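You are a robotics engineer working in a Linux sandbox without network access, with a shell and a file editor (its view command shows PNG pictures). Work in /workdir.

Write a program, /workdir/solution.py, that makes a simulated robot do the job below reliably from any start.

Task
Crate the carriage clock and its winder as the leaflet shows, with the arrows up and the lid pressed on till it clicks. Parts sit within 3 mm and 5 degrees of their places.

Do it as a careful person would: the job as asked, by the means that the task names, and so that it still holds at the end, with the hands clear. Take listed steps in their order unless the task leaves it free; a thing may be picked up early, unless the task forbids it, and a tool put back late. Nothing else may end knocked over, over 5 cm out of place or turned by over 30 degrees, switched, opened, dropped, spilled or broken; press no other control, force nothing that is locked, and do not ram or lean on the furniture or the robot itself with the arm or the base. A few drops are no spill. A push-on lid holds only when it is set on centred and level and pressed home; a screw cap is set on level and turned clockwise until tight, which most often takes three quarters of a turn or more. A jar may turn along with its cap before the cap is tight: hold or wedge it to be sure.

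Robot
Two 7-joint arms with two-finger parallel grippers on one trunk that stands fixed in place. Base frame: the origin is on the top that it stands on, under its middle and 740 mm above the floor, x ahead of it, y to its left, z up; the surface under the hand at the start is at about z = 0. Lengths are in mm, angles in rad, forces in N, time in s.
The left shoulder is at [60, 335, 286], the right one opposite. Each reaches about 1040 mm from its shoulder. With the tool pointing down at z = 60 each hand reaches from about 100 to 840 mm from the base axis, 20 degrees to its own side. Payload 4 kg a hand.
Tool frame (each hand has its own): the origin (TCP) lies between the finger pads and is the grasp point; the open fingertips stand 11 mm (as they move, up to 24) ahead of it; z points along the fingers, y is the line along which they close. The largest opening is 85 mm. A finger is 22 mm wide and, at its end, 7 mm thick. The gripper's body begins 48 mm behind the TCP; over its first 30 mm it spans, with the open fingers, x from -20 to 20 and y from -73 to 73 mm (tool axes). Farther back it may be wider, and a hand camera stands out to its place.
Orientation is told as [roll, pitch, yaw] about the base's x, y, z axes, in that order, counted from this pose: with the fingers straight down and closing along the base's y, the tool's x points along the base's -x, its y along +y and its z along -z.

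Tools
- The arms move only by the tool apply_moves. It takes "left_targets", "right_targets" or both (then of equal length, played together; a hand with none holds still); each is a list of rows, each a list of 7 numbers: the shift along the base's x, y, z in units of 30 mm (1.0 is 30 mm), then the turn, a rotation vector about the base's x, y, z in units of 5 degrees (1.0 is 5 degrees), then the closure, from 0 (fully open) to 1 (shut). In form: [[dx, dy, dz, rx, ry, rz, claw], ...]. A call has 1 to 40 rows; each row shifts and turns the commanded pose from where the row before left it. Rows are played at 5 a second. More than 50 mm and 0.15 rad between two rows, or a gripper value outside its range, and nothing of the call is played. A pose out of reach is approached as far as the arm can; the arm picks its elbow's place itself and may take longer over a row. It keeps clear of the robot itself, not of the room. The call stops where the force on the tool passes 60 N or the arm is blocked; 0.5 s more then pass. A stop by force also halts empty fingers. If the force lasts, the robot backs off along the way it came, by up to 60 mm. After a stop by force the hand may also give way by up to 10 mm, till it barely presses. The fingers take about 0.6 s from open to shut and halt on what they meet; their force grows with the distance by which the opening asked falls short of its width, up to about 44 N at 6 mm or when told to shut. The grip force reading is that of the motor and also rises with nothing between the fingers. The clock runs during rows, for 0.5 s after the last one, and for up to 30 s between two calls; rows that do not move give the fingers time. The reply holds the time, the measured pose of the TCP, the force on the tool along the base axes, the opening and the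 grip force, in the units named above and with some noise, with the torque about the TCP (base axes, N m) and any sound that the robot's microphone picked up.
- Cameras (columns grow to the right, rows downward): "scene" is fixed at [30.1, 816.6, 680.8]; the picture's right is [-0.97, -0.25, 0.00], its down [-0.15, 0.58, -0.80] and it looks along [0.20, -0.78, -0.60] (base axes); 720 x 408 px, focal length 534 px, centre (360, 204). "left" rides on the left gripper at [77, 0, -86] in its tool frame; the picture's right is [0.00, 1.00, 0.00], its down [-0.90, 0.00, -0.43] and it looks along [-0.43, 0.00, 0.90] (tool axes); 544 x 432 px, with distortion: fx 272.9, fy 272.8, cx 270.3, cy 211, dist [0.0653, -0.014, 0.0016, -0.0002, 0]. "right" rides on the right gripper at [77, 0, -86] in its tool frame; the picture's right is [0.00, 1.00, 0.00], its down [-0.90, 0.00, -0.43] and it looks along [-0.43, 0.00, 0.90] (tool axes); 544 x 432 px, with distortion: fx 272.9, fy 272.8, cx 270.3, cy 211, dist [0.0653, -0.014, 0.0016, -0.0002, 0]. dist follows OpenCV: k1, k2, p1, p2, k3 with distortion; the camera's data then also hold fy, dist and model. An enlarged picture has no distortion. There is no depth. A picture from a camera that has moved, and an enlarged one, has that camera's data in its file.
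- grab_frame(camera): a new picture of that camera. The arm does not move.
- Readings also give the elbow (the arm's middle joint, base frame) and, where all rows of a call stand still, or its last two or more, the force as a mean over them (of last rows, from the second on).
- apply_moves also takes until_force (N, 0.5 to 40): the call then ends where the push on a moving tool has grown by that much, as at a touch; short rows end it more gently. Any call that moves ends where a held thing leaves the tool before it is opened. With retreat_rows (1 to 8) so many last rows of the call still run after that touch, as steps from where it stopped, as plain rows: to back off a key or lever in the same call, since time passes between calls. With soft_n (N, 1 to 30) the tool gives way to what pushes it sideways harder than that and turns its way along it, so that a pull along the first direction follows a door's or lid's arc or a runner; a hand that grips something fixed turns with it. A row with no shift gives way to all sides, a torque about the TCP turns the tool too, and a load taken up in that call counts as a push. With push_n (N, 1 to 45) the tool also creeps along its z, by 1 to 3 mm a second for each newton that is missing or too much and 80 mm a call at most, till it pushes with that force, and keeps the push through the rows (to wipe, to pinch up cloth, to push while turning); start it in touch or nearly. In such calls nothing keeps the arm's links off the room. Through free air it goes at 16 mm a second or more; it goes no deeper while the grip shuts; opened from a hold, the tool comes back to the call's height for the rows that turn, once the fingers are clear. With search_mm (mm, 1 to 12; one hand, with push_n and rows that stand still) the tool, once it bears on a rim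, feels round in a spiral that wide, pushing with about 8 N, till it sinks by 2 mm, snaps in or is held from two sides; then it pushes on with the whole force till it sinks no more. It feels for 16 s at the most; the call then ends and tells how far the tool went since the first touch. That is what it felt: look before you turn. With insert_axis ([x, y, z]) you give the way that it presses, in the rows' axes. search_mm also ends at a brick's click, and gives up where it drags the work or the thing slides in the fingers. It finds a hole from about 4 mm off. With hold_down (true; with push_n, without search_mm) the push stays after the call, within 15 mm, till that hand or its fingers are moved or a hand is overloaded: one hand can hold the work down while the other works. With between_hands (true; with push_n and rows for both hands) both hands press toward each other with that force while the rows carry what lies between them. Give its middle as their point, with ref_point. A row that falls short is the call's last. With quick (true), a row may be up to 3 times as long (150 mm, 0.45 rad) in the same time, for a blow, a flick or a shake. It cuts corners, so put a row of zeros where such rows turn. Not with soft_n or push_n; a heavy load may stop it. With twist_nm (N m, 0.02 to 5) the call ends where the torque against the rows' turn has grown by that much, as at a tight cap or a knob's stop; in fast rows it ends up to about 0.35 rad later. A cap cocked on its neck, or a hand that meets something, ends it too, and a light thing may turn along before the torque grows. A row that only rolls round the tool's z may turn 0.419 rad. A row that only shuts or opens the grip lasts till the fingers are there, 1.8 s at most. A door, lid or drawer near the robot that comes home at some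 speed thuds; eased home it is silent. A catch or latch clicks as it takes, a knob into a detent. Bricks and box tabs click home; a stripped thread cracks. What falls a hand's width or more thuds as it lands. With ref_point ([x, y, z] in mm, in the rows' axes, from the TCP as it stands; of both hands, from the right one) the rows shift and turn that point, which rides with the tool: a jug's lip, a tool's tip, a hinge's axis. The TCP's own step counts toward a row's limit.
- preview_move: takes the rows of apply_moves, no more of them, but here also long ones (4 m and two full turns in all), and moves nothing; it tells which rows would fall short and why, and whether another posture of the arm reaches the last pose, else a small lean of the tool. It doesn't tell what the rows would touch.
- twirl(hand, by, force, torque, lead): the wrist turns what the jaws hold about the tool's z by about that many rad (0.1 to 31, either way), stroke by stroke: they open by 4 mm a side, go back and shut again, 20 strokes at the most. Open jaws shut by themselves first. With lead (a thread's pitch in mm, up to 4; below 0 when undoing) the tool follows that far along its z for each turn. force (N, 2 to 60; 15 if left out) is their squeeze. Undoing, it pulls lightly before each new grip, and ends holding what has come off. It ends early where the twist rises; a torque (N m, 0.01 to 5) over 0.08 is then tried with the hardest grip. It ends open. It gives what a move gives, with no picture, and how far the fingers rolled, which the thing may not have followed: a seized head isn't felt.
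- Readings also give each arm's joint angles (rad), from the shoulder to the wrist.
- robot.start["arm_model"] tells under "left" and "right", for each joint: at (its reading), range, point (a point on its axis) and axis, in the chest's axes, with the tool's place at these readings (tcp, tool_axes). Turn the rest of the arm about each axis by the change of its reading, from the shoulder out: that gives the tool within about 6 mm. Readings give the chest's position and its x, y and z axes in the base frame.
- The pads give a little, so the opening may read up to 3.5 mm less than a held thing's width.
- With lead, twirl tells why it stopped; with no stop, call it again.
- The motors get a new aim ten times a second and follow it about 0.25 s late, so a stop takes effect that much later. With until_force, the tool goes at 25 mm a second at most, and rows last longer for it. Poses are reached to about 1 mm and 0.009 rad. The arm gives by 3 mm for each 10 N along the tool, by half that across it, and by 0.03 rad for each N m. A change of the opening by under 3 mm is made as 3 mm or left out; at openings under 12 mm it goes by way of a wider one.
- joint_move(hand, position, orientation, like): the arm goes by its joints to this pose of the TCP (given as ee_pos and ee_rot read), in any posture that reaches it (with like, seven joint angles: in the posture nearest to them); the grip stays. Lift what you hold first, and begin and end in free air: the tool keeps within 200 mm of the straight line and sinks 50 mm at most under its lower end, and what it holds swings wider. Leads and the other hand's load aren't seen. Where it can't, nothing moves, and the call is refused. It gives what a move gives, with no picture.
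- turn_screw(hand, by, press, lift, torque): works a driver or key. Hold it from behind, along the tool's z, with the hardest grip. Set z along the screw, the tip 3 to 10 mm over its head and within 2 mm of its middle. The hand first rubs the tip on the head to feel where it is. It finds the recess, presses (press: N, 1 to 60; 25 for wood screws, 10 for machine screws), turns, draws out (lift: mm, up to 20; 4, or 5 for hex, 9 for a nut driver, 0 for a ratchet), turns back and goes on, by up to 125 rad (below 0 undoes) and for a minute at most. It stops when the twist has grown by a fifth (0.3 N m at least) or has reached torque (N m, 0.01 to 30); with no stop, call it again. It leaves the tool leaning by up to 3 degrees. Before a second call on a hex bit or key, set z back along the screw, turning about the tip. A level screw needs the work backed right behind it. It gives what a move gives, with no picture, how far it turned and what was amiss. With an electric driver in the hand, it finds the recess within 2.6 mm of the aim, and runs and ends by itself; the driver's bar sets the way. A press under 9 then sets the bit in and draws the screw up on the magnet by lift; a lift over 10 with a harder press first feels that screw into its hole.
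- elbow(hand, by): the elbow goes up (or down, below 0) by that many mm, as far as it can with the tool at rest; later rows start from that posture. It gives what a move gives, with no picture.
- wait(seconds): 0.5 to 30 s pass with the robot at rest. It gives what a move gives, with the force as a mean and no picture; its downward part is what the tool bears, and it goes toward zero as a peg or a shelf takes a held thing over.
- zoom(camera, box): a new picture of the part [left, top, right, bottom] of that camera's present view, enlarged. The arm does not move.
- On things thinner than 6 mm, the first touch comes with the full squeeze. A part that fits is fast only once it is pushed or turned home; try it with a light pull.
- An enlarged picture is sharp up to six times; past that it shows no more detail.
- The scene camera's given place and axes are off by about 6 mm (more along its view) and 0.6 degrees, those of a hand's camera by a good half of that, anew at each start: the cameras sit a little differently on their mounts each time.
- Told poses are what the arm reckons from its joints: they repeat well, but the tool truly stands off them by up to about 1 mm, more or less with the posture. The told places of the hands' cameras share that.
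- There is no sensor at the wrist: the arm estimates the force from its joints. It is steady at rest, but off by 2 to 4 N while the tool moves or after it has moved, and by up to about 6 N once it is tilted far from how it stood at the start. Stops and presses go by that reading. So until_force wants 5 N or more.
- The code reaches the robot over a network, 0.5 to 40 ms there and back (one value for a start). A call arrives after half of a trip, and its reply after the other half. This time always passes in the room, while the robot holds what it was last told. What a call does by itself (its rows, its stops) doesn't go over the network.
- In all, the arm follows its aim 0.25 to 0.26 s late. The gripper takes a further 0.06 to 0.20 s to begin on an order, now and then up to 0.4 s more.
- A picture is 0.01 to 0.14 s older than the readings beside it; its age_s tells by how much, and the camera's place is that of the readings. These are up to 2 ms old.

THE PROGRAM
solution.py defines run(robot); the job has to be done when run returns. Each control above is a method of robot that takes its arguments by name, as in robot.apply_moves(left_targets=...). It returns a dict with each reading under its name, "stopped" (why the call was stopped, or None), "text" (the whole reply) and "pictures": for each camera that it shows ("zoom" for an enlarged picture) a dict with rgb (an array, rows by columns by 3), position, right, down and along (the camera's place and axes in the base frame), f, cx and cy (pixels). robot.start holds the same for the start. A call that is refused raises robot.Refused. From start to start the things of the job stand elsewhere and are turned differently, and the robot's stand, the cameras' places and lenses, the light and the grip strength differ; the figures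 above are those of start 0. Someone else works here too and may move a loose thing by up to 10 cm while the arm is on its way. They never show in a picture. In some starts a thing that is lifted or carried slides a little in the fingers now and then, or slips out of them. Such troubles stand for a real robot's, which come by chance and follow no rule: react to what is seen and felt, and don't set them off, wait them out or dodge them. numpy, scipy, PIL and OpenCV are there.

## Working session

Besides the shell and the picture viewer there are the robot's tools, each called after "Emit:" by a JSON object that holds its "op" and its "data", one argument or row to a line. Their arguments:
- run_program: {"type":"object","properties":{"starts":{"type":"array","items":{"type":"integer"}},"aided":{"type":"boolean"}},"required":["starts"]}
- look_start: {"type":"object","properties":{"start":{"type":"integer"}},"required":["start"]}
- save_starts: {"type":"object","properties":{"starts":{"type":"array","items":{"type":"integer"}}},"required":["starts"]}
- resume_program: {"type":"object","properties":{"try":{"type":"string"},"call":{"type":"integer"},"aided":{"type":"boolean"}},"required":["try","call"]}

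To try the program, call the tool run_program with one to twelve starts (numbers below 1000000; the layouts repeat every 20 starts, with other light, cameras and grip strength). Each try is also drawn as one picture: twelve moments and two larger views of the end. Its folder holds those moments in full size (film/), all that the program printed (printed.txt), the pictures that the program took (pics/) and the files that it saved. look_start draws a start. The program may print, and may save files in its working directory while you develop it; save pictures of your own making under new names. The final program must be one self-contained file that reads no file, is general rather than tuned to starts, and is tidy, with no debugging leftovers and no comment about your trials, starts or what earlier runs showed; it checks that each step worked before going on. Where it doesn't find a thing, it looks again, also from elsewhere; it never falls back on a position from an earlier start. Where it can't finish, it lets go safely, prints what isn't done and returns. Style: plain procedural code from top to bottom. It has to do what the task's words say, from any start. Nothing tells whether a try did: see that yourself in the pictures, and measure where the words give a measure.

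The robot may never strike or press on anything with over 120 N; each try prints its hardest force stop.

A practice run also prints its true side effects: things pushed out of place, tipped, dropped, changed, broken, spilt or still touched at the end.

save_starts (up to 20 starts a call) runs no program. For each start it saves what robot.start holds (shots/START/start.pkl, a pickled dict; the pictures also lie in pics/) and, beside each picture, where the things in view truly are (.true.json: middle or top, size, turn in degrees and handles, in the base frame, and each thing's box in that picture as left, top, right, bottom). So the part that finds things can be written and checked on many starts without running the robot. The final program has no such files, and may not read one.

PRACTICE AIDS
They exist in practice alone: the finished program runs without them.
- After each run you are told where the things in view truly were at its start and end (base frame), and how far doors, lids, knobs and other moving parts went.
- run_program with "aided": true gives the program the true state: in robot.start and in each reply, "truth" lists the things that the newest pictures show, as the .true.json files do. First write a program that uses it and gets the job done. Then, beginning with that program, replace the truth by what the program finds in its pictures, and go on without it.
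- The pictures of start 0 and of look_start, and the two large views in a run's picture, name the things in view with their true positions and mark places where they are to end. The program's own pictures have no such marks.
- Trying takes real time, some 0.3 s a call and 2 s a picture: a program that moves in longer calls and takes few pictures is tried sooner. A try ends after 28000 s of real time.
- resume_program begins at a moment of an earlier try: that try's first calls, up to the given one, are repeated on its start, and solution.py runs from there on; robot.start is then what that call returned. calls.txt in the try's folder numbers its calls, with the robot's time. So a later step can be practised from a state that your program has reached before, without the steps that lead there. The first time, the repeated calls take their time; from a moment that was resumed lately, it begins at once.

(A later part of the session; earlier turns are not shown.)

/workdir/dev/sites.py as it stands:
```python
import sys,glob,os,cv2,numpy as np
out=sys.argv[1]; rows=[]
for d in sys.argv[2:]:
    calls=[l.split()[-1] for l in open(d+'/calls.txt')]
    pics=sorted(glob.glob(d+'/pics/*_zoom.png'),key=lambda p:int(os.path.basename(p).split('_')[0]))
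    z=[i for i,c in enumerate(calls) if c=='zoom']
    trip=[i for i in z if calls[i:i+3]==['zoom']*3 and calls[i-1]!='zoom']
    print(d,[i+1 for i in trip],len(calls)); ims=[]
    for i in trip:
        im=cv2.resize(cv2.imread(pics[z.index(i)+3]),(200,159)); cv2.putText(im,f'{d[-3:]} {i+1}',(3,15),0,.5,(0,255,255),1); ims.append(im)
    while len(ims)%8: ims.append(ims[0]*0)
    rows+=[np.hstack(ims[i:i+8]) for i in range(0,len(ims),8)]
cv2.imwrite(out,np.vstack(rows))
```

Emit:
{"op": "run_program", "data": {
  "starts": [310,311,312,313,314,315,316,317,318,319,320,321],
  "aided": false
}}

```text
start 310: the program ran to its end; ended at 620 s after 485 calls; force stops 0; side effects: none; picture: runs/071_start310/film.png
truly, at the start (base frame, mm): foam bed middle [360.0, 407.0, 29.0], turned 110.0 degrees; carriage clock middle [386.0, 520.0, 50.0], turned 104.0 degrees; clock winder middle [250.0, 525.0, 43.0], turned -90.0 degrees; foam cap middle [192.0, 369.0, 26.0], turned -102.0 degrees; corner post middle [435.0, 350.0, 78.0], turned -90.0 degrees; corner post middle [435.0, 415.0, 78.0], turned -90.0 degrees; corner post middle [435.0, 480.0, 78.0], turned -90.0 degrees; corner post middle [435.0, 545.0, 78.0], turned -90.0 degrees; long panel middle [450.0, -30.0, 61.0], turned -90.0 degrees; short panel middle [450.0, -175.0, 61.0], turned -90.0 degrees; long panel middle [395.0, -30.0, 61.0], turned -90.0 degrees; short panel middle [395.0, -175.0, 61.0], turned -90.0 degrees; crate lid middle [215.0, -144.0, 31.0], turned 48.0 degrees; crate base middle [335.0, 180.0, 37.0], turned -90.0 degrees; crate job board middle [335.0, 180.0, 15.0], turned -90.0 degrees; crate leaflet middle [615.0, 180.0, 133.0], turned -90.0 degrees
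truly, at the end (base frame, mm): foam bed middle [335.0, 180.0, 69.0], turned -90.0 degrees; carriage clock middle [335.0, 180.0, 100.0], turned -90.0 degrees; clock winder middle [336.0, 134.0, 89.0], turned -90.0 degrees; foam cap middle [335.0, 181.0, 135.0], turned -90.0 degrees; corner post middle [378.0, 108.0, 90.0], turned -90.0 degrees; corner post middle [378.0, 252.0, 90.0], turned -90.0 degrees; corner post middle [292.0, 108.0, 90.0], turned 179.0 degrees; corner post middle [292.0, 252.0, 90.0], turned 180.0 degrees; long panel middle [293.0, 180.0, 101.0], turned -90.0 degrees; long panel middle [378.0, 180.0, 101.0], turned -90.0 degrees; crate lid middle [335.0, 180.0, 158.0], turned 90.0 degrees; orange t-shirt middle [321.0, -420.0, 32.0], its own corners (two of the hem, then the upper outer ends) [[236.0, -435.0, 2.0], [313.0, -417.0, 1.0], [369.0, -519.0, 1.0], [264.0, -347.0, 1.0]], the middle of its top edge [411.0, -448.0, 2.0], 20% lying open; towel middle [322.0, 836.0, 21.0], its own corners [[286.0, 809.0, 3.0], [371.0, 731.0, 3.0], [350.0, 993.0, 5.0], [188.0, 837.0, 4.0]], 30% lying open
The clock is crated and the lid is on.

start 311: the program ran to its end; ended at 628 s after 470 calls; force stops 0; side effects: none; picture: runs/071_start311/film.png
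truly, at the start (base frame, mm): foam bed middle [474.0, 111.0, 29.0], turned -93.0 degrees; carriage clock middle [372.0, 599.0, 44.0], turned -110.0 degrees; clock winder middle [250.0, 475.0, 43.0], turned -90.0 degrees; foam cap middle [172.0, 246.0, 24.0], turned 14.0 degrees; corner post middle [435.0, 300.0, 78.0], turned -90.0 degrees; corner post middle [435.0, 365.0, 78.0], turned -90.0 degrees; corner post middle [435.0, 430.0, 78.0], turned -90.0 degrees; corner post middle [435.0, 495.0, 78.0], turned -90.0 degrees; long panel middle [450.0, -80.0, 61.0], turned -90.0 degrees; short panel middle [450.0, -225.0, 61.0], turned -90.0 degrees; long panel middle [395.0, -80.0, 61.0], turned -90.0 degrees; short panel middle [395.0, -225.0, 61.0], turned -90.0 degrees; crate lid middle [245.0, -223.0, 31.0], turned 141.0 degrees; crate leaflet middle [615.0, 130.0, 133.0], turned -90.0 degrees; crate base middle [335.0, 130.0, 37.0], turned -90.0 degrees; crate job board middle [335.0, 130.0, 15.0], turned -90.0 degrees
truly, at the end (base frame, mm): foam bed middle [336.0, 131.0, 69.0], turned -90.0 degrees; carriage clock middle [336.0, 130.0, 100.0], turned -90.0 degrees; corner post middle [378.0, 58.0, 90.0], turned -90.0 degrees; corner post middle [378.0, 202.0, 90.0], turned -90.0 degrees; corner post middle [292.0, 58.0, 90.0], turned 180.0 degrees; corner post middle [292.0, 202.0, 90.0], turned -180.0 degrees; crate lid middle [335.0, 130.0, 158.0], turned 90.0 degrees; orange t-shirt middle [321.0, -470.0, 32.0], its own corners (two of the hem, then the upper outer ends) [[236.0, -485.0, 2.0], [313.0, -467.0, 1.0], [369.0, -569.0, 1.0], [264.0, -397.0, 1.0]], the middle of its top edge [411.0, -498.0, 2.0], 20% lying open; towel middle [322.0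, 786.0, 21.0], its own corners [[286.0, 759.0, 3.0], [371.0, 681.0, 3.0], [350.0, 943.0, 5.0], [188.0, 787.0, 4.0]], 30% lying open
The clock is crated and the lid is on.

start 312: the program ran to its end; ended at 679 s after 480 calls; force stops 0; side effects: none; picture: runs/071_start312/film.png
truly, at the start (base frame, mm): foam bed middle [329.0, 155.0, 29.0], turned 150.0 degrees; carriage clock middle [389.0, 397.0, 50.0], turned 5.0 degrees; clock winder middle [250.0, 325.0, 43.0], turned -90.0 degrees; foam cap middle [184.0, 188.0, 26.0], turned 16.0 degrees; corner post middle [435.0, 150.0, 78.0], turned -90.0 degrees; corner post middle [435.0, 215.0, 78.0], turned -90.0 degrees; corner post middle [435.0, 280.0, 78.0], turned -90.0 degrees; corner post middle [435.0, 345.0, 78.0], turned -90.0 degrees; long panel middle [450.0, -230.0, 61.0], turned -90.0 degrees; short panel middle [450.0, -375.0, 61.0], turned -90.0 degrees; long panel middle [395.0, -230.0, 61.0], turned -90.0 degrees; short panel middle [395.0, -375.0, 61.0], turned -90.0 degrees; crate lid middle [268.0, -306.0, 31.0], turned -168.0 degrees; crate base middle [335.0, -20.0, 37.0], turned -90.0 degrees; crate leaflet middle [615.0, -20.0, 133.0], turned -90.0 degrees; crate job board middle [335.0, -20.0, 15.0], turned -90.0 degrees
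truly, at the end (base frame, mm): foam bed middle [335.0, -20.0, 69.0], turned -90.0 degrees; carriage clock middle [335.0, -21.0, 100.0], turned -91.0 degrees; clock winder middle [335.0, -67.0, 89.0], turned -90.0 degrees; foam cap middle [335.0, -22.0, 135.0], turned -91.0 degrees; corner post middle [378.0, -92.0, 90.0], turned -90.0 degrees; corner post middle [378.0, 52.0, 90.0], turned -90.0 degrees; corner post middle [292.0, -92.0, 90.0], turned -90.0 degrees; corner post middle [292.0, 52.0, 90.0], turned -90.0 degrees; long panel middle [292.0, -20.0, 101.0], turned -90.0 degrees; short panel middle [336.0, -91.0, 101.0], turned 0.0 degrees; long panel middle [378.0, -20.0, 101.0], turned -90.0 degrees; crate lid middle [335.0, -20.0, 158.0], turned -90.0 degrees; orange t-shirt middle [321.0, -620.0, 32.0], its own corners (two of the hem, then the upper outer ends) [[236.0, -635.0, 2.0], [313.0, -617.0, 1.0], [369.0, -719.0, 1.0], [264.0, -547.0, 1.0]], the middle of its top edge [411.0, -648.0, 2.0], 20% lying open; towel middle [322.0, 636.0, 21.0], its own corners [[286.0, 609.0, 3.0], [371.0, 531.0, 3.0], [350.0, 793.0, 5.0], [188.0, 637.0, 4.0]], 30% lying open
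The clock is crated and the lid is on.

start 313: the program ran to its end; ended at 731 s after 497 calls; force stops 0; side effects: none; picture: runs/071_start313/film.png
truly, at the start (base frame, mm): foam bed middle [459.0, 39.0, 29.0], turned 89.0 degrees; carriage clock middle [388.0, 240.0, 50.0], turned 90.0 degrees; clock winder middle [250.0, 325.0, 43.0], turned -90.0 degrees; foam cap middle [160.0, -2.0, 20.0], turned 90.0 degrees; corner post middle [435.0, 150.0, 78.0], turned -90.0 degrees; corner post middle [435.0, 215.0, 78.0], turned -90.0 degrees; corner post middle [435.0, 280.0, 78.0], turned -90.0 degrees; corner post middle [435.0, 345.0, 78.0], turned -90.0 degrees; long panel middle [450.0, -230.0, 61.0], turned -90.0 degrees; short panel middle [450.0, -375.0, 61.0], turned -90.0 degrees; long panel middle [395.0, -230.0, 61.0], turned -90.0 degrees; short panel middle [395.0, -375.0, 61.0], turned -90.0 degrees; crate lid middle [257.0, -328.0, 31.0], turned -42.0 degrees; crate leaflet middle [615.0, -20.0, 133.0], turned -90.0 degrees; crate base middle [335.0, -20.0, 37.0], turned -90.0 degrees; crate job board middle [335.0, -20.0, 15.0], turned -90.0 degrees
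truly, at the end (base frame, mm): foam bed middle [335.0, -20.0, 69.0], turned -91.0 degrees; carriage clock middle [335.0, -20.0, 100.0], turned -91.0 degrees; corner post middle [378.0, -92.0, 90.0], turned -90.0 degrees; corner post middle [378.0, 52.0, 90.0], turned -90.0 degrees; corner post middle [292.0, -92.0, 90.0], turned -90.0 degrees; corner post middle [292.0, 52.0, 90.0], turned -90.0 degrees; long panel middle [292.0, -20.0, 101.0], turned -90.0 degrees; long panel middle [379.0, -19.0, 101.0], turned -90.0 degrees; crate lid middle [335.0, -20.0, 158.0], turned -90.0 degrees; orange t-shirt middle [321.0, -621.0, 32.0], its own corners (two of the hem, then the upper outer ends) [[236.0, -635.0, 2.0], [313.0, -617.0, 1.0], [369.0, -719.0, 1.0], [264.0, -547.0, 1.0]], the middle of its top edge [411.0, -649.0, 2.0], 20% lying open; towel middle [322.0, 636.0, 21.0], its own corners [[286.0, 609.0, 3.0], [372.0, 531.0, 3.0], [351.0, 792.0, 5.0], [188.0, 637.0, 4.0]], 30% lying open
The clock is crated and the lid is on.

start 314: the program ran to its end; ended at 800 s after 573 calls; force stops 0; side effects: none; picture: runs/071_start314/film.png
truly, at the start (base frame, mm): foam bed middle [327.0, 207.0, 29.0], turned 0.0 degrees; carriage clock middle [548.0, 304.0, 20.0], turned 77.0 degrees; clock winder middle [250.0, 325.0, 43.0], turned -90.0 degrees; foam cap middle [190.0, 130.0, 26.0], turned -70.0 degrees; corner post middle [435.0, 150.0, 78.0], turned -90.0 degrees; corner post middle [435.0, 215.0, 78.0], turned -90.0 degrees; corner post middle [435.0, 280.0, 78.0], turned -90.0 degrees; corner post middle [435.0, 345.0, 78.0], turned -90.0 degrees; long panel middle [450.0, -230.0, 61.0], turned -90.0 degrees; short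 panel middle [450.0, -375.0, 61.0], turned -90.0 degrees; long panel middle [395.0, -230.0, 61.0], turned -90.0 degrees; short panel middle [395.0, -375.0, 61.0], turned -90.0 degrees; crate lid middle [231.0, -350.0, 31.0], turned -16.0 degrees; crate leaflet middle [608.0, 32.0, 133.0], turned -91.0 degrees; crate base middle [335.0, -20.0, 37.0], turned -90.0 degrees; crate job board middle [335.0, -20.0, 15.0], turned -90.0 degrees
truly, at the end (base frame, mm): foam bed middle [335.0, -21.0, 69.0], turned -90.0 degrees; carriage clock middle [335.0, -22.0, 100.0], turned -90.0 degrees; corner post middle [378.0, -92.0, 90.0], turned -90.0 degrees; corner post middle [378.0, 52.0, 90.0], turned -90.0 degrees; corner post middle [292.0, -92.0, 90.0], turned -90.0 degrees; corner post middle [292.0, 52.0, 90.0], turned -180.0 degrees; long panel middle [292.0, -20.0, 101.0], turned -90.0 degrees; short panel middle [335.0, 52.0, 101.0], turned 0.0 degrees; crate lid middle [335.0, -20.0, 158.0], turned 90.0 degrees; orange t-shirt middle [321.0, -621.0, 32.0], its own corners (two of the hem, then the upper outer ends) [[236.0, -635.0, 2.0], [313.0, -617.0, 1.0], [369.0, -719.0, 1.0], [264.0, -547.0, 1.0]], the middle of its top edge [411.0, -649.0, 2.0], 20% lying open; towel middle [322.0, 636.0, 21.0], its own corners [[286.0, 609.0, 3.0], [372.0, 531.0, 3.0], [351.0, 792.0, 5.0], [188.0, 637.0, 4.0]], 30% lying open
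The clock is crated and the lid is on.

start 315: the program ran to its end; ended at 645 s after 489 calls; force stops 0; side effects: none; picture: runs/071_start315/film.png
truly, at the start (base frame, mm): foam bed middle [340.0, -110.0, 29.0], turned -90.0 degrees; carriage clock middle [305.0, 4.0, 50.0], turned 21.0 degrees; clock winder middle [250.0, 25.0, 43.0], turned -90.0 degrees; foam cap middle [142.0, -122.0, 19.0], turned 175.0 degrees; corner post middle [435.0, -150.0, 78.0], turned -90.0 degrees; corner post middle [435.0, -85.0, 78.0], turned -90.0 degrees; corner post middle [435.0, -20.0, 78.0], turned -90.0 degrees; corner post middle [435.0, 45.0, 78.0], turned -90.0 degrees; long panel middle [450.0, -530.0, 61.0], turned -90.0 degrees; short panel middle [450.0, -675.0, 61.0], turned -90.0 degrees; long panel middle [395.0, -530.0, 61.0], turned -90.0 degrees; short panel middle [395.0, -675.0, 61.0], turned -90.0 degrees; crate lid middle [195.0, -577.0, 31.0], turned 75.0 degrees; crate base middle [335.0, -320.0, 37.0], turned -90.0 degrees; crate job board middle [335.0, -320.0, 15.0], turned -90.0 degrees; crate leaflet middle [606.0, -300.0, 133.0], turned -89.0 degrees
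truly, at the end (base frame, mm): foam bed middle [336.0, -321.0, 69.0], turned -90.0 degrees; carriage clock middle [336.0, -321.0, 100.0], turned -90.0 degrees; clock winder middle [337.0, -367.0, 89.0], turned -90.0 degrees; corner post middle [379.0, -392.0, 90.0], turned -90.0 degrees; corner post middle [378.0, -248.0, 90.0], turned -90.0 degrees; corner post middle [292.0, -392.0, 90.0], turned -180.0 degrees; corner post middle [292.0, -248.0, 90.0], turned -90.0 degrees; long panel middle [293.0, -320.0, 101.0], turned -90.0 degrees; short panel middle [336.0, -249.0, 101.0], turned 0.0 degrees; crate lid middle [335.0, -320.0, 158.0], turned 90.0 degrees; towel middle [322.0, 336.0, 21.0], its own corners [[286.0, 309.0, 3.0], [371.0, 231.0, 3.0], [350.0, 493.0, 5.0], [188.0, 337.0, 4.0]], 30% lying open; crate base middle [335.0, -320.0, 37.0], turned -90.0 degrees; crate job board middle [335.0, -320.0, 15.0], turned -90.0 degrees
The clock is crated and the lid is on.

start 316: the program ran to its end; ended at 614 s after 469 calls; force stops 0; side effects: none; picture: runs/071_start316/film.png
truly, at the start (base frame, mm): foam bed middle [314.0, 161.0, 29.0], turned -17.0 degrees; carriage clock middle [487.0, 286.0, 50.0], turned -112.0 degrees; clock winder middle [250.0, 325.0, 43.0], turned -90.0 degrees; foam cap middle [185.0, -97.0, 26.0], turned -155.0 degrees; corner post middle [435.0, 150.0, 78.0], turned -90.0 degrees; corner post middle [435.0, 215.0, 78.0], turned -90.0 degrees; corner post middle [435.0, 280.0, 78.0], turned -90.0 degrees; corner post middle [435.0, 345.0, 78.0], turned -90.0 degrees; long panel middle [450.0, -230.0, 61.0], turned -90.0 degrees; short panel middle [450.0, -375.0, 61.0], turned -90.0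 degrees; long panel middle [395.0, -230.0, 61.0], turned -90.0 degrees; short panel middle [395.0, -375.0, 61.0], turned -90.0 degrees; crate lid middle [230.0, -304.0, 31.0], turned 175.0 degrees; crate leaflet middle [613.0, -1.0, 133.0], turned -90.0 degrees; crate base middle [335.0, -20.0, 37.0], turned -90.0 degrees; crate job board middle [335.0, -20.0, 15.0], turned -90.0 degrees
truly, at the end (base frame, mm): foam bed middle [335.0, -20.0, 69.0], turned -90.0 degrees; carriage clock middle [335.0, -20.0, 100.0], turned -90.0 degrees; corner post middle [378.0, -92.0, 90.0], turned -90.0 degrees; corner post middle [378.0, 52.0, 90.0], turned -90.0 degrees; corner post middle [292.0, -92.0, 90.0], turned -180.0 degrees; corner post middle [292.0, 52.0, 90.0], turned 180.0 degrees; long panel middle [292.0, -19.0, 101.0], turned -90.0 degrees; long panel middle [379.0, -20.0, 101.0], turned -90.0 degrees; short panel middle [334.0, 52.0, 101.0], turned 0.0 degrees; crate lid middle [335.0, -20.0, 158.0], turned -90.0 degrees; orange t-shirt middle [321.0, -620.0, 32.0], its own corners (two of the hem, then the upper outer ends) [[236.0, -635.0, 2.0], [313.0, -617.0, 1.0], [369.0, -719.0, 1.0], [264.0, -547.0, 1.0]], the middle of its top edge [411.0, -648.0, 2.0], 20% lying open; towel middle [322.0, 636.0, 21.0], its own corners [[286.0, 609.0, 3.0], [371.0, 531.0, 3.0], [350.0, 793.0, 5.0], [188.0, 637.0, 4.0]], 30% lying open
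The clock is crated and the lid is on.

start 317: the program ran to its end; ended at 637 s after 490 calls; force stops 0; side effects: none; picture: runs/071_start317/film.png
truly, at the start (base frame, mm): foam bed middle [340.0, 290.0, 29.0], turned -90.0 degrees; carriage clock middle [385.0, 484.0, 50.0], turned -96.0 degrees; clock winder middle [250.0, 425.0, 43.0], turned -90.0 degrees; foam cap middle [175.0, 257.0, 24.0], turned -180.0 degrees; corner post middle [435.0, 250.0, 78.0], turned -90.0 degrees; corner post middle [435.0, 315.0, 78.0], turned -90.0 degrees; corner post middle [435.0, 380.0, 78.0], turned -90.0 degrees; corner post middle [435.0, 445.0, 78.0], turned -90.0 degrees; long panel middle [450.0, -130.0, 61.0], turned -90.0 degrees; short panel middle [450.0, -275.0, 61.0], turned -90.0 degrees; long panel middle [395.0, -130.0, 61.0], turned -90.0 degrees; short panel middle [395.0, -275.0, 61.0], turned -90.0 degrees; crate lid middle [279.0, -300.0, 31.0], turned -104.0 degrees; crate base middle [335.0, 80.0, 37.0], turned -90.0 degrees; crate leaflet middle [616.0, 60.0, 133.0], turned -90.0 degrees; crate job board middle [335.0, 80.0, 15.0], turned -90.0 degrees
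truly, at the end (base frame, mm): foam bed middle [335.0, 80.0, 69.0], turned -90.0 degrees; carriage clock middle [336.0, 80.0, 100.0], turned -90.0 degrees; corner post middle [378.0, 8.0, 90.0], turned -89.0 degrees; corner post middle [378.0, 152.0, 90.0], turned -90.0 degrees; corner post middle [292.0, 8.0, 90.0], turned -90.0 degrees; corner post middle [292.0, 152.0, 90.0], turned -180.0 degrees; long panel middle [291.0, 79.0, 101.0], turned -90.0 degrees; crate lid middle [335.0, 80.0, 158.0], turned -90.0 degrees; orange t-shirt middle [321.0, -520.0, 32.0], its own corners (two of the hem, then the upper outer ends) [[236.0, -535.0, 2.0], [313.0, -517.0, 1.0], [369.0, -619.0, 1.0], [264.0, -447.0, 1.0]], the middle of its top edge [411.0, -548.0, 2.0], 20% lying open; towel middle [322.0, 736.0, 21.0], its own corners [[286.0, 709.0, 3.0], [371.0, 631.0, 3.0], [350.0, 893.0, 5.0], [188.0, 737.0, 4.0]], 30% lying open
The clock is crated and the lid is on.

start 318: the program ran to its end; ended at 826 s after 606 calls; force stops 0; side effects: none; picture: runs/071_start318/film.png
truly, at the start (base frame, mm): foam bed middle [340.0, 390.0, 29.0], turned -90.0 degrees; carriage clock middle [435.0, 681.0, 20.0], turned -154.0 degrees; clock winder middle [250.0, 525.0, 43.0], turned -90.0 degrees; foam cap middle [212.0, 239.0, 26.0], turned -111.0 degrees; corner post middle [435.0, 350.0, 78.0], turned -90.0 degrees; corner post middle [435.0, 415.0, 78.0], turned -90.0 degrees; corner post middle [435.0, 480.0, 78.0], turned -90.0 degrees; corner post middle [435.0, 545.0, 78.0], turned -90.0 degrees; long panel middle [450.0, -30.0, 61.0], turned -90.0 degrees; short panel middle [450.0, -175.0, 61.0], turned -90.0 degrees; long panel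 middle [395.0, -30.0, 61.0], turned -90.0 degrees; short panel middle [395.0, -175.0, 61.0], turned -90.0 degrees; crate lid middle [213.0, -148.0, 31.0], turned -46.0 degrees; crate base middle [335.0, 180.0, 37.0], turned -90.0 degrees; crate job board middle [335.0, 180.0, 15.0], turned -90.0 degrees; crate leaflet middle [613.0, 168.0, 133.0], turned -89.0 degrees
truly, at the end (base frame, mm): foam bed middle [334.0, 180.0, 69.0], turned -90.0 degrees; carriage clock middle [335.0, 181.0, 100.0], turned -90.0 degrees; corner post middle [378.0, 108.0, 90.0], turned -90.0 degrees; corner post middle [378.0, 252.0, 90.0], turned -90.0 degrees; corner post middle [292.0, 108.0, 90.0], turned 180.0 degrees; corner post middle [292.0, 252.0, 90.0], turned 180.0 degrees; short panel middle [336.0, 252.0, 101.0], turned 0.0 degrees; crate lid middle [335.0, 180.0, 158.0], turned -90.0 degrees; orange t-shirt middle [321.0, -421.0, 32.0], its own corners (two of the hem, then the upper outer ends) [[236.0, -435.0, 2.0], [313.0, -417.0, 1.0], [369.0, -519.0, 1.0], [264.0, -347.0, 1.0]], the middle of its top edge [411.0, -449.0, 2.0], 20% lying open; towel middle [322.0, 836.0, 21.0], its own corners [[286.0, 809.0, 3.0], [372.0, 731.0, 3.0], [351.0, 992.0, 5.0], [188.0, 837.0, 4.0]], 30% lying open
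The clock is crated and the lid is on.

start 319: the program ran to its end; ended at 668 s after 483 calls; force stops 0; side effects: none; picture: runs/071_start319/film.png
truly, at the start (base frame, mm): foam bed middle [262.0, 233.0, 29.0], turned 29.0 degrees; carriage clock middle [466.0, 467.0, 43.0], turned -175.0 degrees; clock winder middle [200.0, 375.0, 43.0], turned -90.0 degrees; foam cap middle [103.0, 198.0, 21.0], turned 138.0 degrees; corner post middle [385.0, 200.0, 78.0], turned -90.0 degrees; corner post middle [385.0, 265.0, 78.0], turned -90.0 degrees; corner post middle [385.0, 330.0, 78.0], turned -90.0 degrees; corner post middle [385.0, 395.0, 78.0], turned -90.0 degrees; long panel middle [400.0, -180.0, 61.0], turned -90.0 degrees; short panel middle [400.0, -325.0, 61.0], turned -90.0 degrees; long panel middle [345.0, -180.0, 61.0], turned -90.0 degrees; short panel middle [345.0, -325.0, 61.0], turned -90.0 degrees; crate lid middle [204.0, -279.0, 31.0], turned 106.0 degrees; crate base middle [285.0, 30.0, 37.0], turned -90.0 degrees; crate leaflet middle [562.0, 25.0, 133.0], turned -89.0 degrees; crate job board middle [285.0, 30.0, 15.0], turned -90.0 degrees
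truly, at the end (base frame, mm): foam bed middle [285.0, 30.0, 69.0], turned -90.0 degrees; carriage clock middle [285.0, 31.0, 100.0], turned -90.0 degrees; corner post middle [328.0, -42.0, 90.0], turned -90.0 degrees; corner post middle [328.0, 102.0, 90.0], turned -90.0 degrees; corner post middle [242.0, -42.0, 90.0], turned -90.0 degrees; corner post middle [242.0, 102.0, 90.0], turned -90.0 degrees; long panel middle [241.0, 30.0, 101.0], turned -90.0 degrees; short panel middle [286.0, -42.0, 101.0], turned 0.0 degrees; crate lid middle [285.0, 30.0, 158.0], turned 90.0 degrees; orange t-shirt middle [271.0, -570.0, 32.0], its own corners (two of the hem, then the upper outer ends) [[186.0, -585.0, 2.0], [263.0, -567.0, 1.0], [319.0, -669.0, 1.0], [214.0, -497.0, 1.0]], the middle of its top edge [361.0, -598.0, 2.0], 20% lying open; towel middle [272.0, 686.0, 21.0], its own corners [[236.0, 659.0, 3.0], [321.0, 581.0, 3.0], [300.0, 843.0, 5.0], [138.0, 687.0, 4.0]], 30% lying open
The clock is crated and the lid is on.

start 320: the program ran to its end; ended at 626 s after 477 calls; force stops 0; side effects: none; picture: runs/071_start320/film.png
truly, at the start (base frame, mm): foam bed middle [290.0, 240.0, 29.0], turned -90.0 degrees; carriage clock middle [430.0, 413.0, 50.0], turned 91.0 degrees; clock winder middle [200.0, 375.0, 43.0], turned -90.0 degrees; foam cap middle [152.0, 8.0, 26.0], turned 36.0 degrees; corner post middle [385.0, 200.0, 78.0], turned -90.0 degrees; corner post middle [385.0, 265.0, 78.0], turned -90.0 degrees; corner post middle [385.0, 330.0, 78.0], turned -90.0 degrees; corner post middle [385.0, 395.0, 78.0], turned -90.0 degrees; long panel middle [400.0, -180.0, 61.0], turned -90.0 degrees; short panel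 middle [400.0, -325.0, 61.0], turned -90.0 degrees; long panel middle [345.0, -180.0, 61.0], turned -90.0 degrees; short panel middle [345.0, -325.0, 61.0], turned -90.0 degrees; crate lid middle [225.0, -333.0, 31.0], turned -139.0 degrees; crate leaflet middle [561.0, 32.0, 133.0], turned -92.0 degrees; crate base middle [285.0, 30.0, 37.0], turned -90.0 degrees; crate job board middle [285.0, 30.0, 15.0], turned -90.0 degrees
truly, at the end (base frame, mm): foam bed middle [286.0, 30.0, 69.0], turned -90.0 degrees; carriage clock middle [286.0, 30.0, 100.0], turned -90.0 degrees; corner post middle [328.0, -42.0, 90.0], turned -90.0 degrees; corner post middle [328.0, 102.0, 90.0], turned -90.0 degrees; corner post middle [242.0, -42.0, 90.0], turned -90.0 degrees; corner post middle [242.0, 102.0, 90.0], turned 180.0 degrees; long panel middle [242.0, 31.0, 101.0], turned -90.0 degrees; long panel middle [328.0, 30.0, 101.0], turned -90.0 degrees; crate lid middle [285.0, 30.0, 158.0], turned -90.0 degrees; orange t-shirt middle [271.0, -570.0, 32.0], its own corners (two of the hem, then the upper outer ends) [[186.0, -585.0, 2.0], [263.0, -567.0, 1.0], [319.0, -669.0, 1.0], [214.0, -497.0, 1.0]], the middle of its top edge [361.0, -598.0, 2.0], 20% lying open; towel middle [272.0, 686.0, 21.0], its own corners [[236.0, 659.0, 3.0], [321.0, 581.0, 3.0], [300.0, 843.0, 5.0], [138.0, 687.0, 4.0]], 30% lying open
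The clock is crated and the lid is on.

start 321: the program ran to its end; ended at 676 s after 512 calls; force stops 0; side effects: none; picture: runs/071_start321/film.png
truly, at the start (base frame, mm): foam bed middle [306.0, -12.0, 29.0], turned -125.0 degrees; carriage clock middle [431.0, 213.0, 50.0], turned -34.0 degrees; clock winder middle [250.0, 125.0, 43.0], turned -90.0 degrees; foam cap middle [148.0, -35.0, 20.0], turned -34.0 degrees; corner post middle [435.0, -50.0, 78.0], turned -90.0 degrees; corner post middle [435.0, 15.0, 78.0], turned -90.0 degrees; corner post middle [435.0, 80.0, 78.0], turned -90.0 degrees; corner post middle [435.0, 145.0, 78.0], turned -90.0 degrees; long panel middle [450.0, -430.0, 61.0], turned -90.0 degrees; short panel middle [450.0, -575.0, 61.0], turned -90.0 degrees; long panel middle [395.0, -430.0, 61.0], turned -90.0 degrees; short panel middle [395.0, -575.0, 61.0], turned -90.0 degrees; crate lid middle [218.0, -487.0, 31.0], turned 48.0 degrees; crate leaflet middle [614.0, -219.0, 133.0], turned -89.0 degrees; orange t-shirt middle [321.0, -820.0, 32.0], its own corners (two of the hem, then the upper outer ends) [[236.0, -835.0, 2.0], [313.0, -817.0, 1.0], [369.0, -919.0, 1.0], [264.0, -747.0, 1.0]], the middle of its top edge [411.0, -848.0, 2.0], 20% lying open; crate base middle [335.0, -220.0, 37.0], turned -90.0 degrees
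truly, at the end (base frame, mm): carriage clock middle [335.0, -221.0, 100.0], turned -89.0 degrees; corner post middle [378.0, -292.0, 90.0], turned -90.0 degrees; corner post middle [378.0, -148.0, 90.0], turned -90.0 degrees; corner post middle [292.0, -292.0, 90.0], turned -90.0 degrees; corner post middle [292.0, -148.0, 90.0], turned -90.0 degrees; long panel middle [293.0, -221.0, 101.0], turned -90.0 degrees; short panel middle [335.0, -292.0, 101.0], turned 0.0 degrees; long panel middle [378.0, -220.0, 101.0], turned -90.0 degrees; short panel middle [336.0, -148.0, 101.0], turned 0.0 degrees; crate lid middle [335.0, -220.0, 158.0], turned 90.0 degrees; towel middle [322.0, 436.0, 21.0], its own corners [[286.0, 409.0, 3.0], [371.0, 331.0, 3.0], [350.0, 593.0, 5.0], [188.0, 437.0, 4.0]], 30% lying open; orange t-shirt middle [321.0, -820.0, 32.0], its own corners (two of the hem, then the upper outer ends) [[236.0, -835.0, 2.0], [313.0, -817.0, 1.0], [369.0, -919.0, 1.0], [264.0, -747.0, 1.0]], the middle of its top edge [411.0, -848.0, 2.0], 20% lying open
The clock is crated and the lid is on.
```

```bash
cd /workdir; md5sum solution.py; mkdir -p dev_bak_071; cp dev/*.py dev_bak_071/; cp solution.py dev_bak_071/final_071.txt; python3 dev/lidsite.py /tmp/l071a.png runs/071_start31[0-5]; python3 dev/lidsite.py /tmp/l071b.png runs/071_start31[6-9] runs/071_start32*; for d in runs/071_start*; do echo $d: $(cat $d/printed.txt); done; cat dev/lidsite.py; ls runs/071_start310 runs/071_start310/film
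```

```text
314bad08649cbe858ff3a89ecc6228fc  solution.py
runs/071_start310 154 154 site looks 13
runs/071_start311 156 156 site looks 13
runs/071_start312 155 155 site looks 13
runs/071_start313 159 159 site looks 13
runs/071_start314 177 177 site looks 14
runs/071_start315 158 158 site looks 13
runs/071_start316 153 153 site looks 13
runs/071_start317 155 155 site looks 13
runs/071_start318 193 193 site looks 16
runs/071_start319 153 153 site looks 13
runs/071_start320 154 154 site looks 13
runs/071_start321 168 168 site looks 15
runs/071_start310: The clock is crated and the lid is on.
runs/071_start311: The clock is crated and the lid is on.
runs/071_start312: The clock is crated and the lid is on.
runs/071_start313: The clock is crated and the lid is on.
runs/071_start314: The clock is crated and the lid is on.
runs/071_start315: The clock is crated and the lid is on.
runs/071_start316: The clock is crated and the lid is on.
runs/071_start317: The clock is crated and the lid is on.
runs/071_start318: The clock is crated and the lid is on.
runs/071_start319: The clock is crated and the lid is on.
runs/071_start320: The clock is crated and the lid is on.
runs/071_start321: The clock is crated and the lid is on.
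import sys,glob,os,cv2,numpy as np
out=sys.argv[1]; ims=[]
for d in sys.argv[2:]:
    calls=[l.split()[-1] for l in open(d+'/calls.txt')]
    pics=sorted(glob.glob(d+'/pics/*_zoom.png'),key=lambda p:int(os.path.basename(p).split('_')[0]))
    z=[i for i,c in enumerate(calls) if c=='zoom']
    trip=[i for i in z if calls[i:i+3]==['zoom']*3 and calls[i-1]!='zoom']
    k=z.index(trip[-1])
    im=cv2.imread(pics[len(pics)-len(z)+k]); im=cv2.resize(im,(480,381))
    cv2.putText(im,d.split('start')[1]+f' sites {len(trip)}',(5,22),0,0.7,(0,255,255),2); ims.append(im)
    print(d,len(pics),len(z),'site looks',len(trip))
while len(ims)%4: ims.append(ims[0]*0)
cv2.imwrite(out,np.vstack([np.hstack(ims[i:i+4]) for i in range(0,len(ims),4)]))
runs/071_start310:
calls.txt
film
film.png
pics
printed.txt
solution.py

runs/071_start310/film:
00_0s.png
01_32s.png
02_62s.png
03_93s.png
04_123s.png
05_164s.png
06_206s.png
07_259s.png
08_321s.png
09_419s.png
10_516s.png
11_620s.png
```

View /tmp/l071a.png

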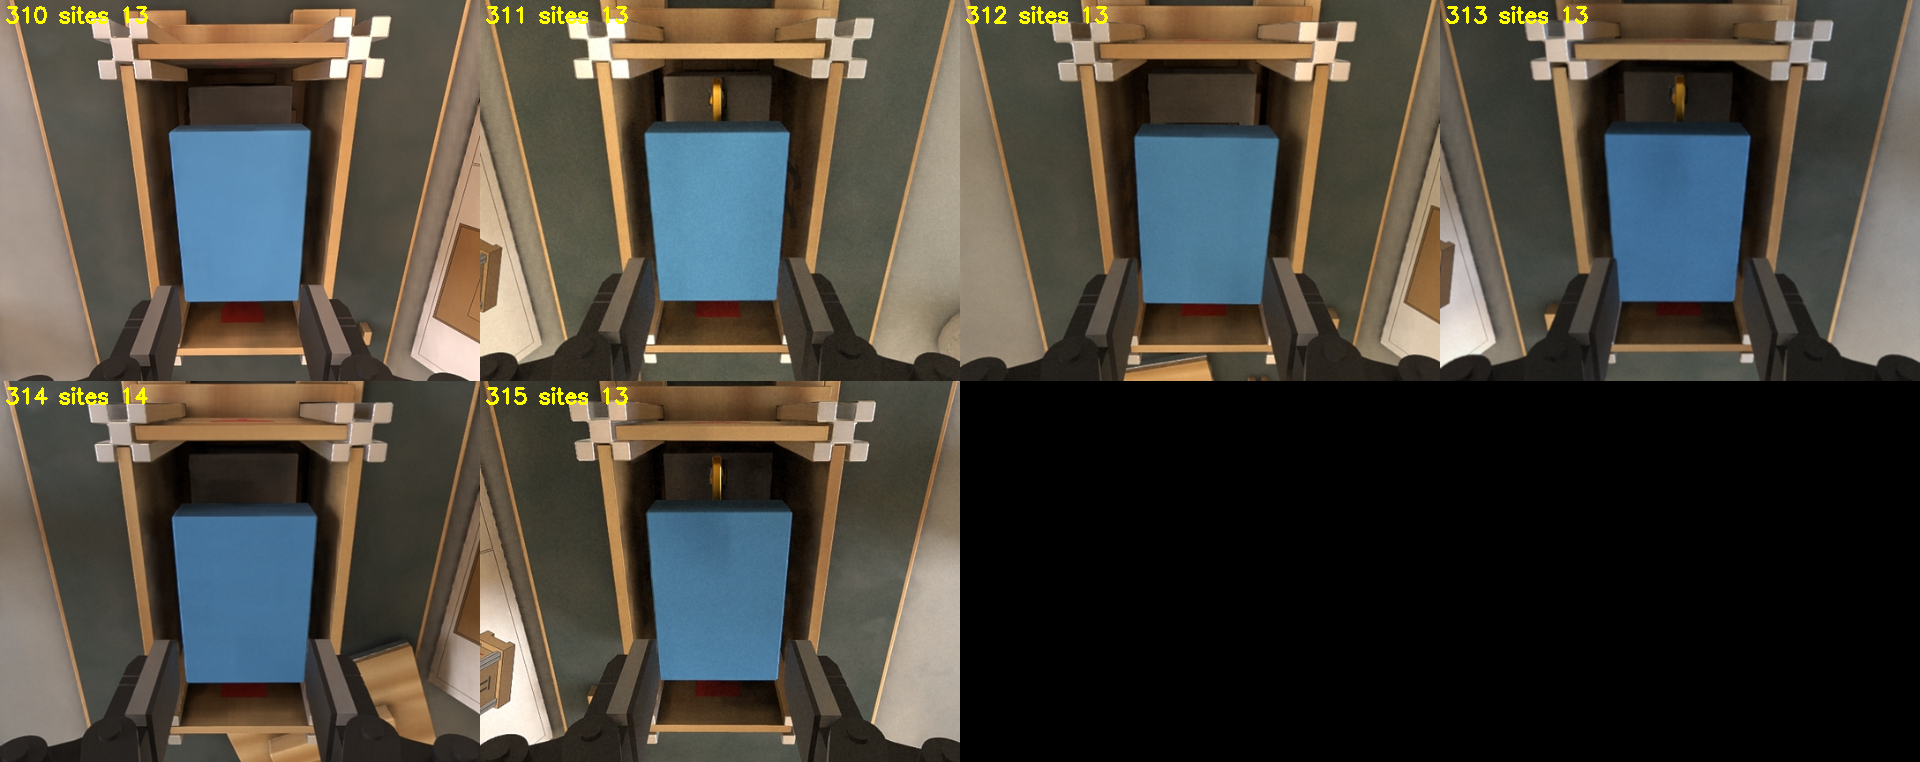

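View /tmp/l071b.png

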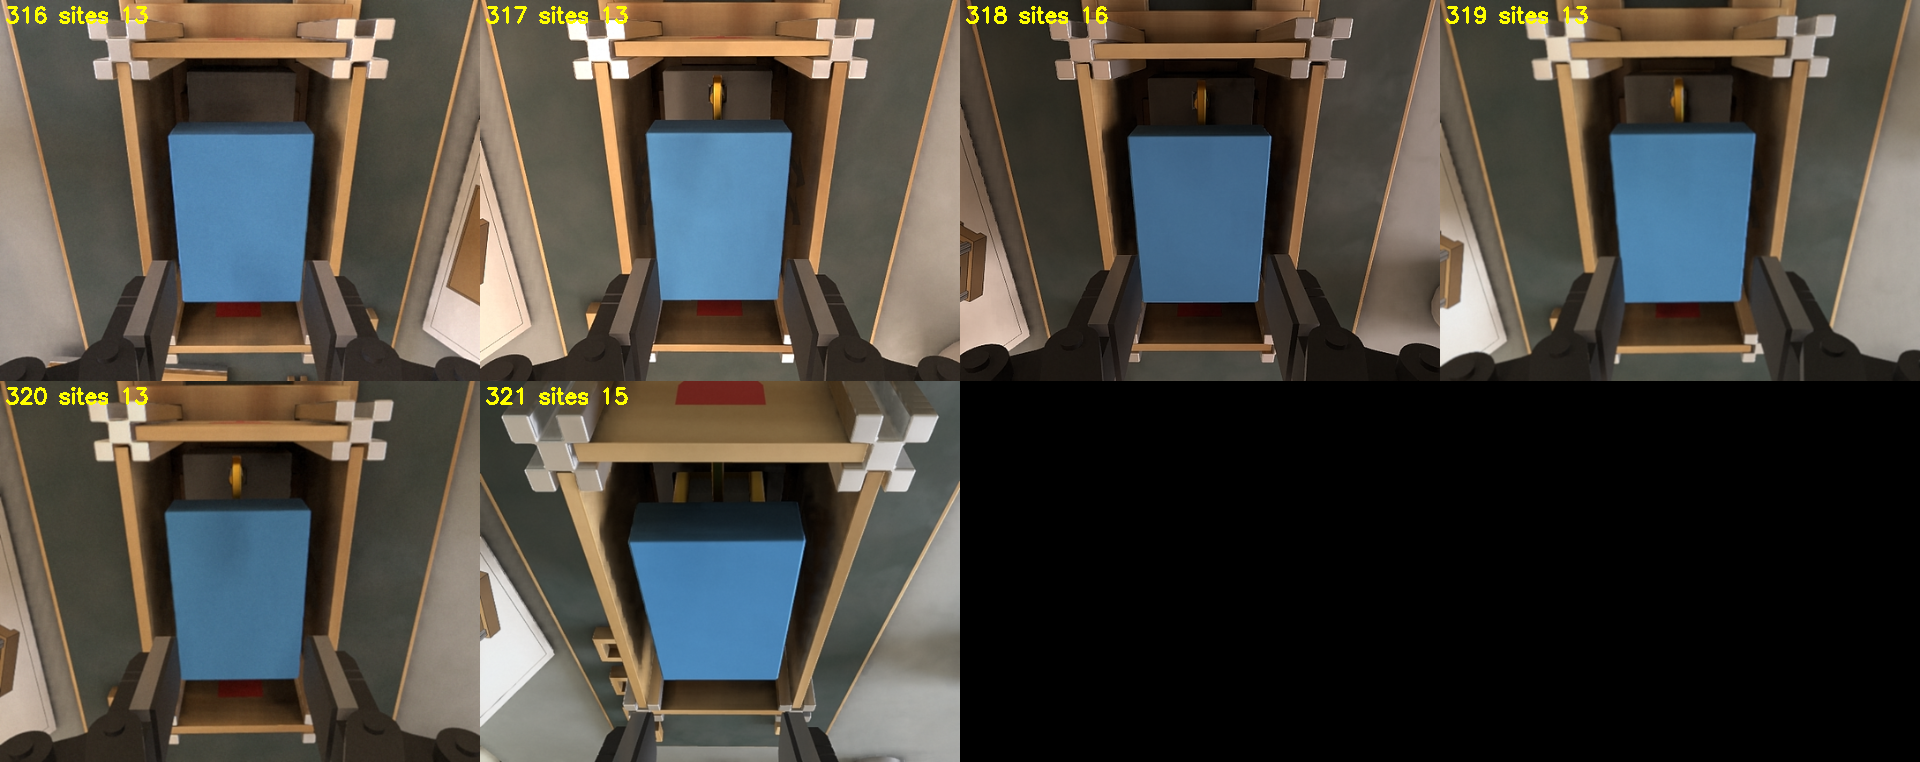

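```bash
cd /workdir; python3 dev/sites.py /tmp/s071.png runs/071_start314 runs/071_start318 runs/071_start321
```

```text
runs/071_start314 [28, 55, 160, 201, 233, 265, 300, 334, 364, 399, 441, 476, 515, 541] 572
runs/071_start318 [30, 59, 126, 159, 191, 223, 255, 290, 322, 360, 399, 436, 479, 514, 535, 577] 606
runs/071_start321 [23, 57, 95, 135, 156, 191, 221, 250, 281, 298, 327, 362, 401, 440, 482] 512
```

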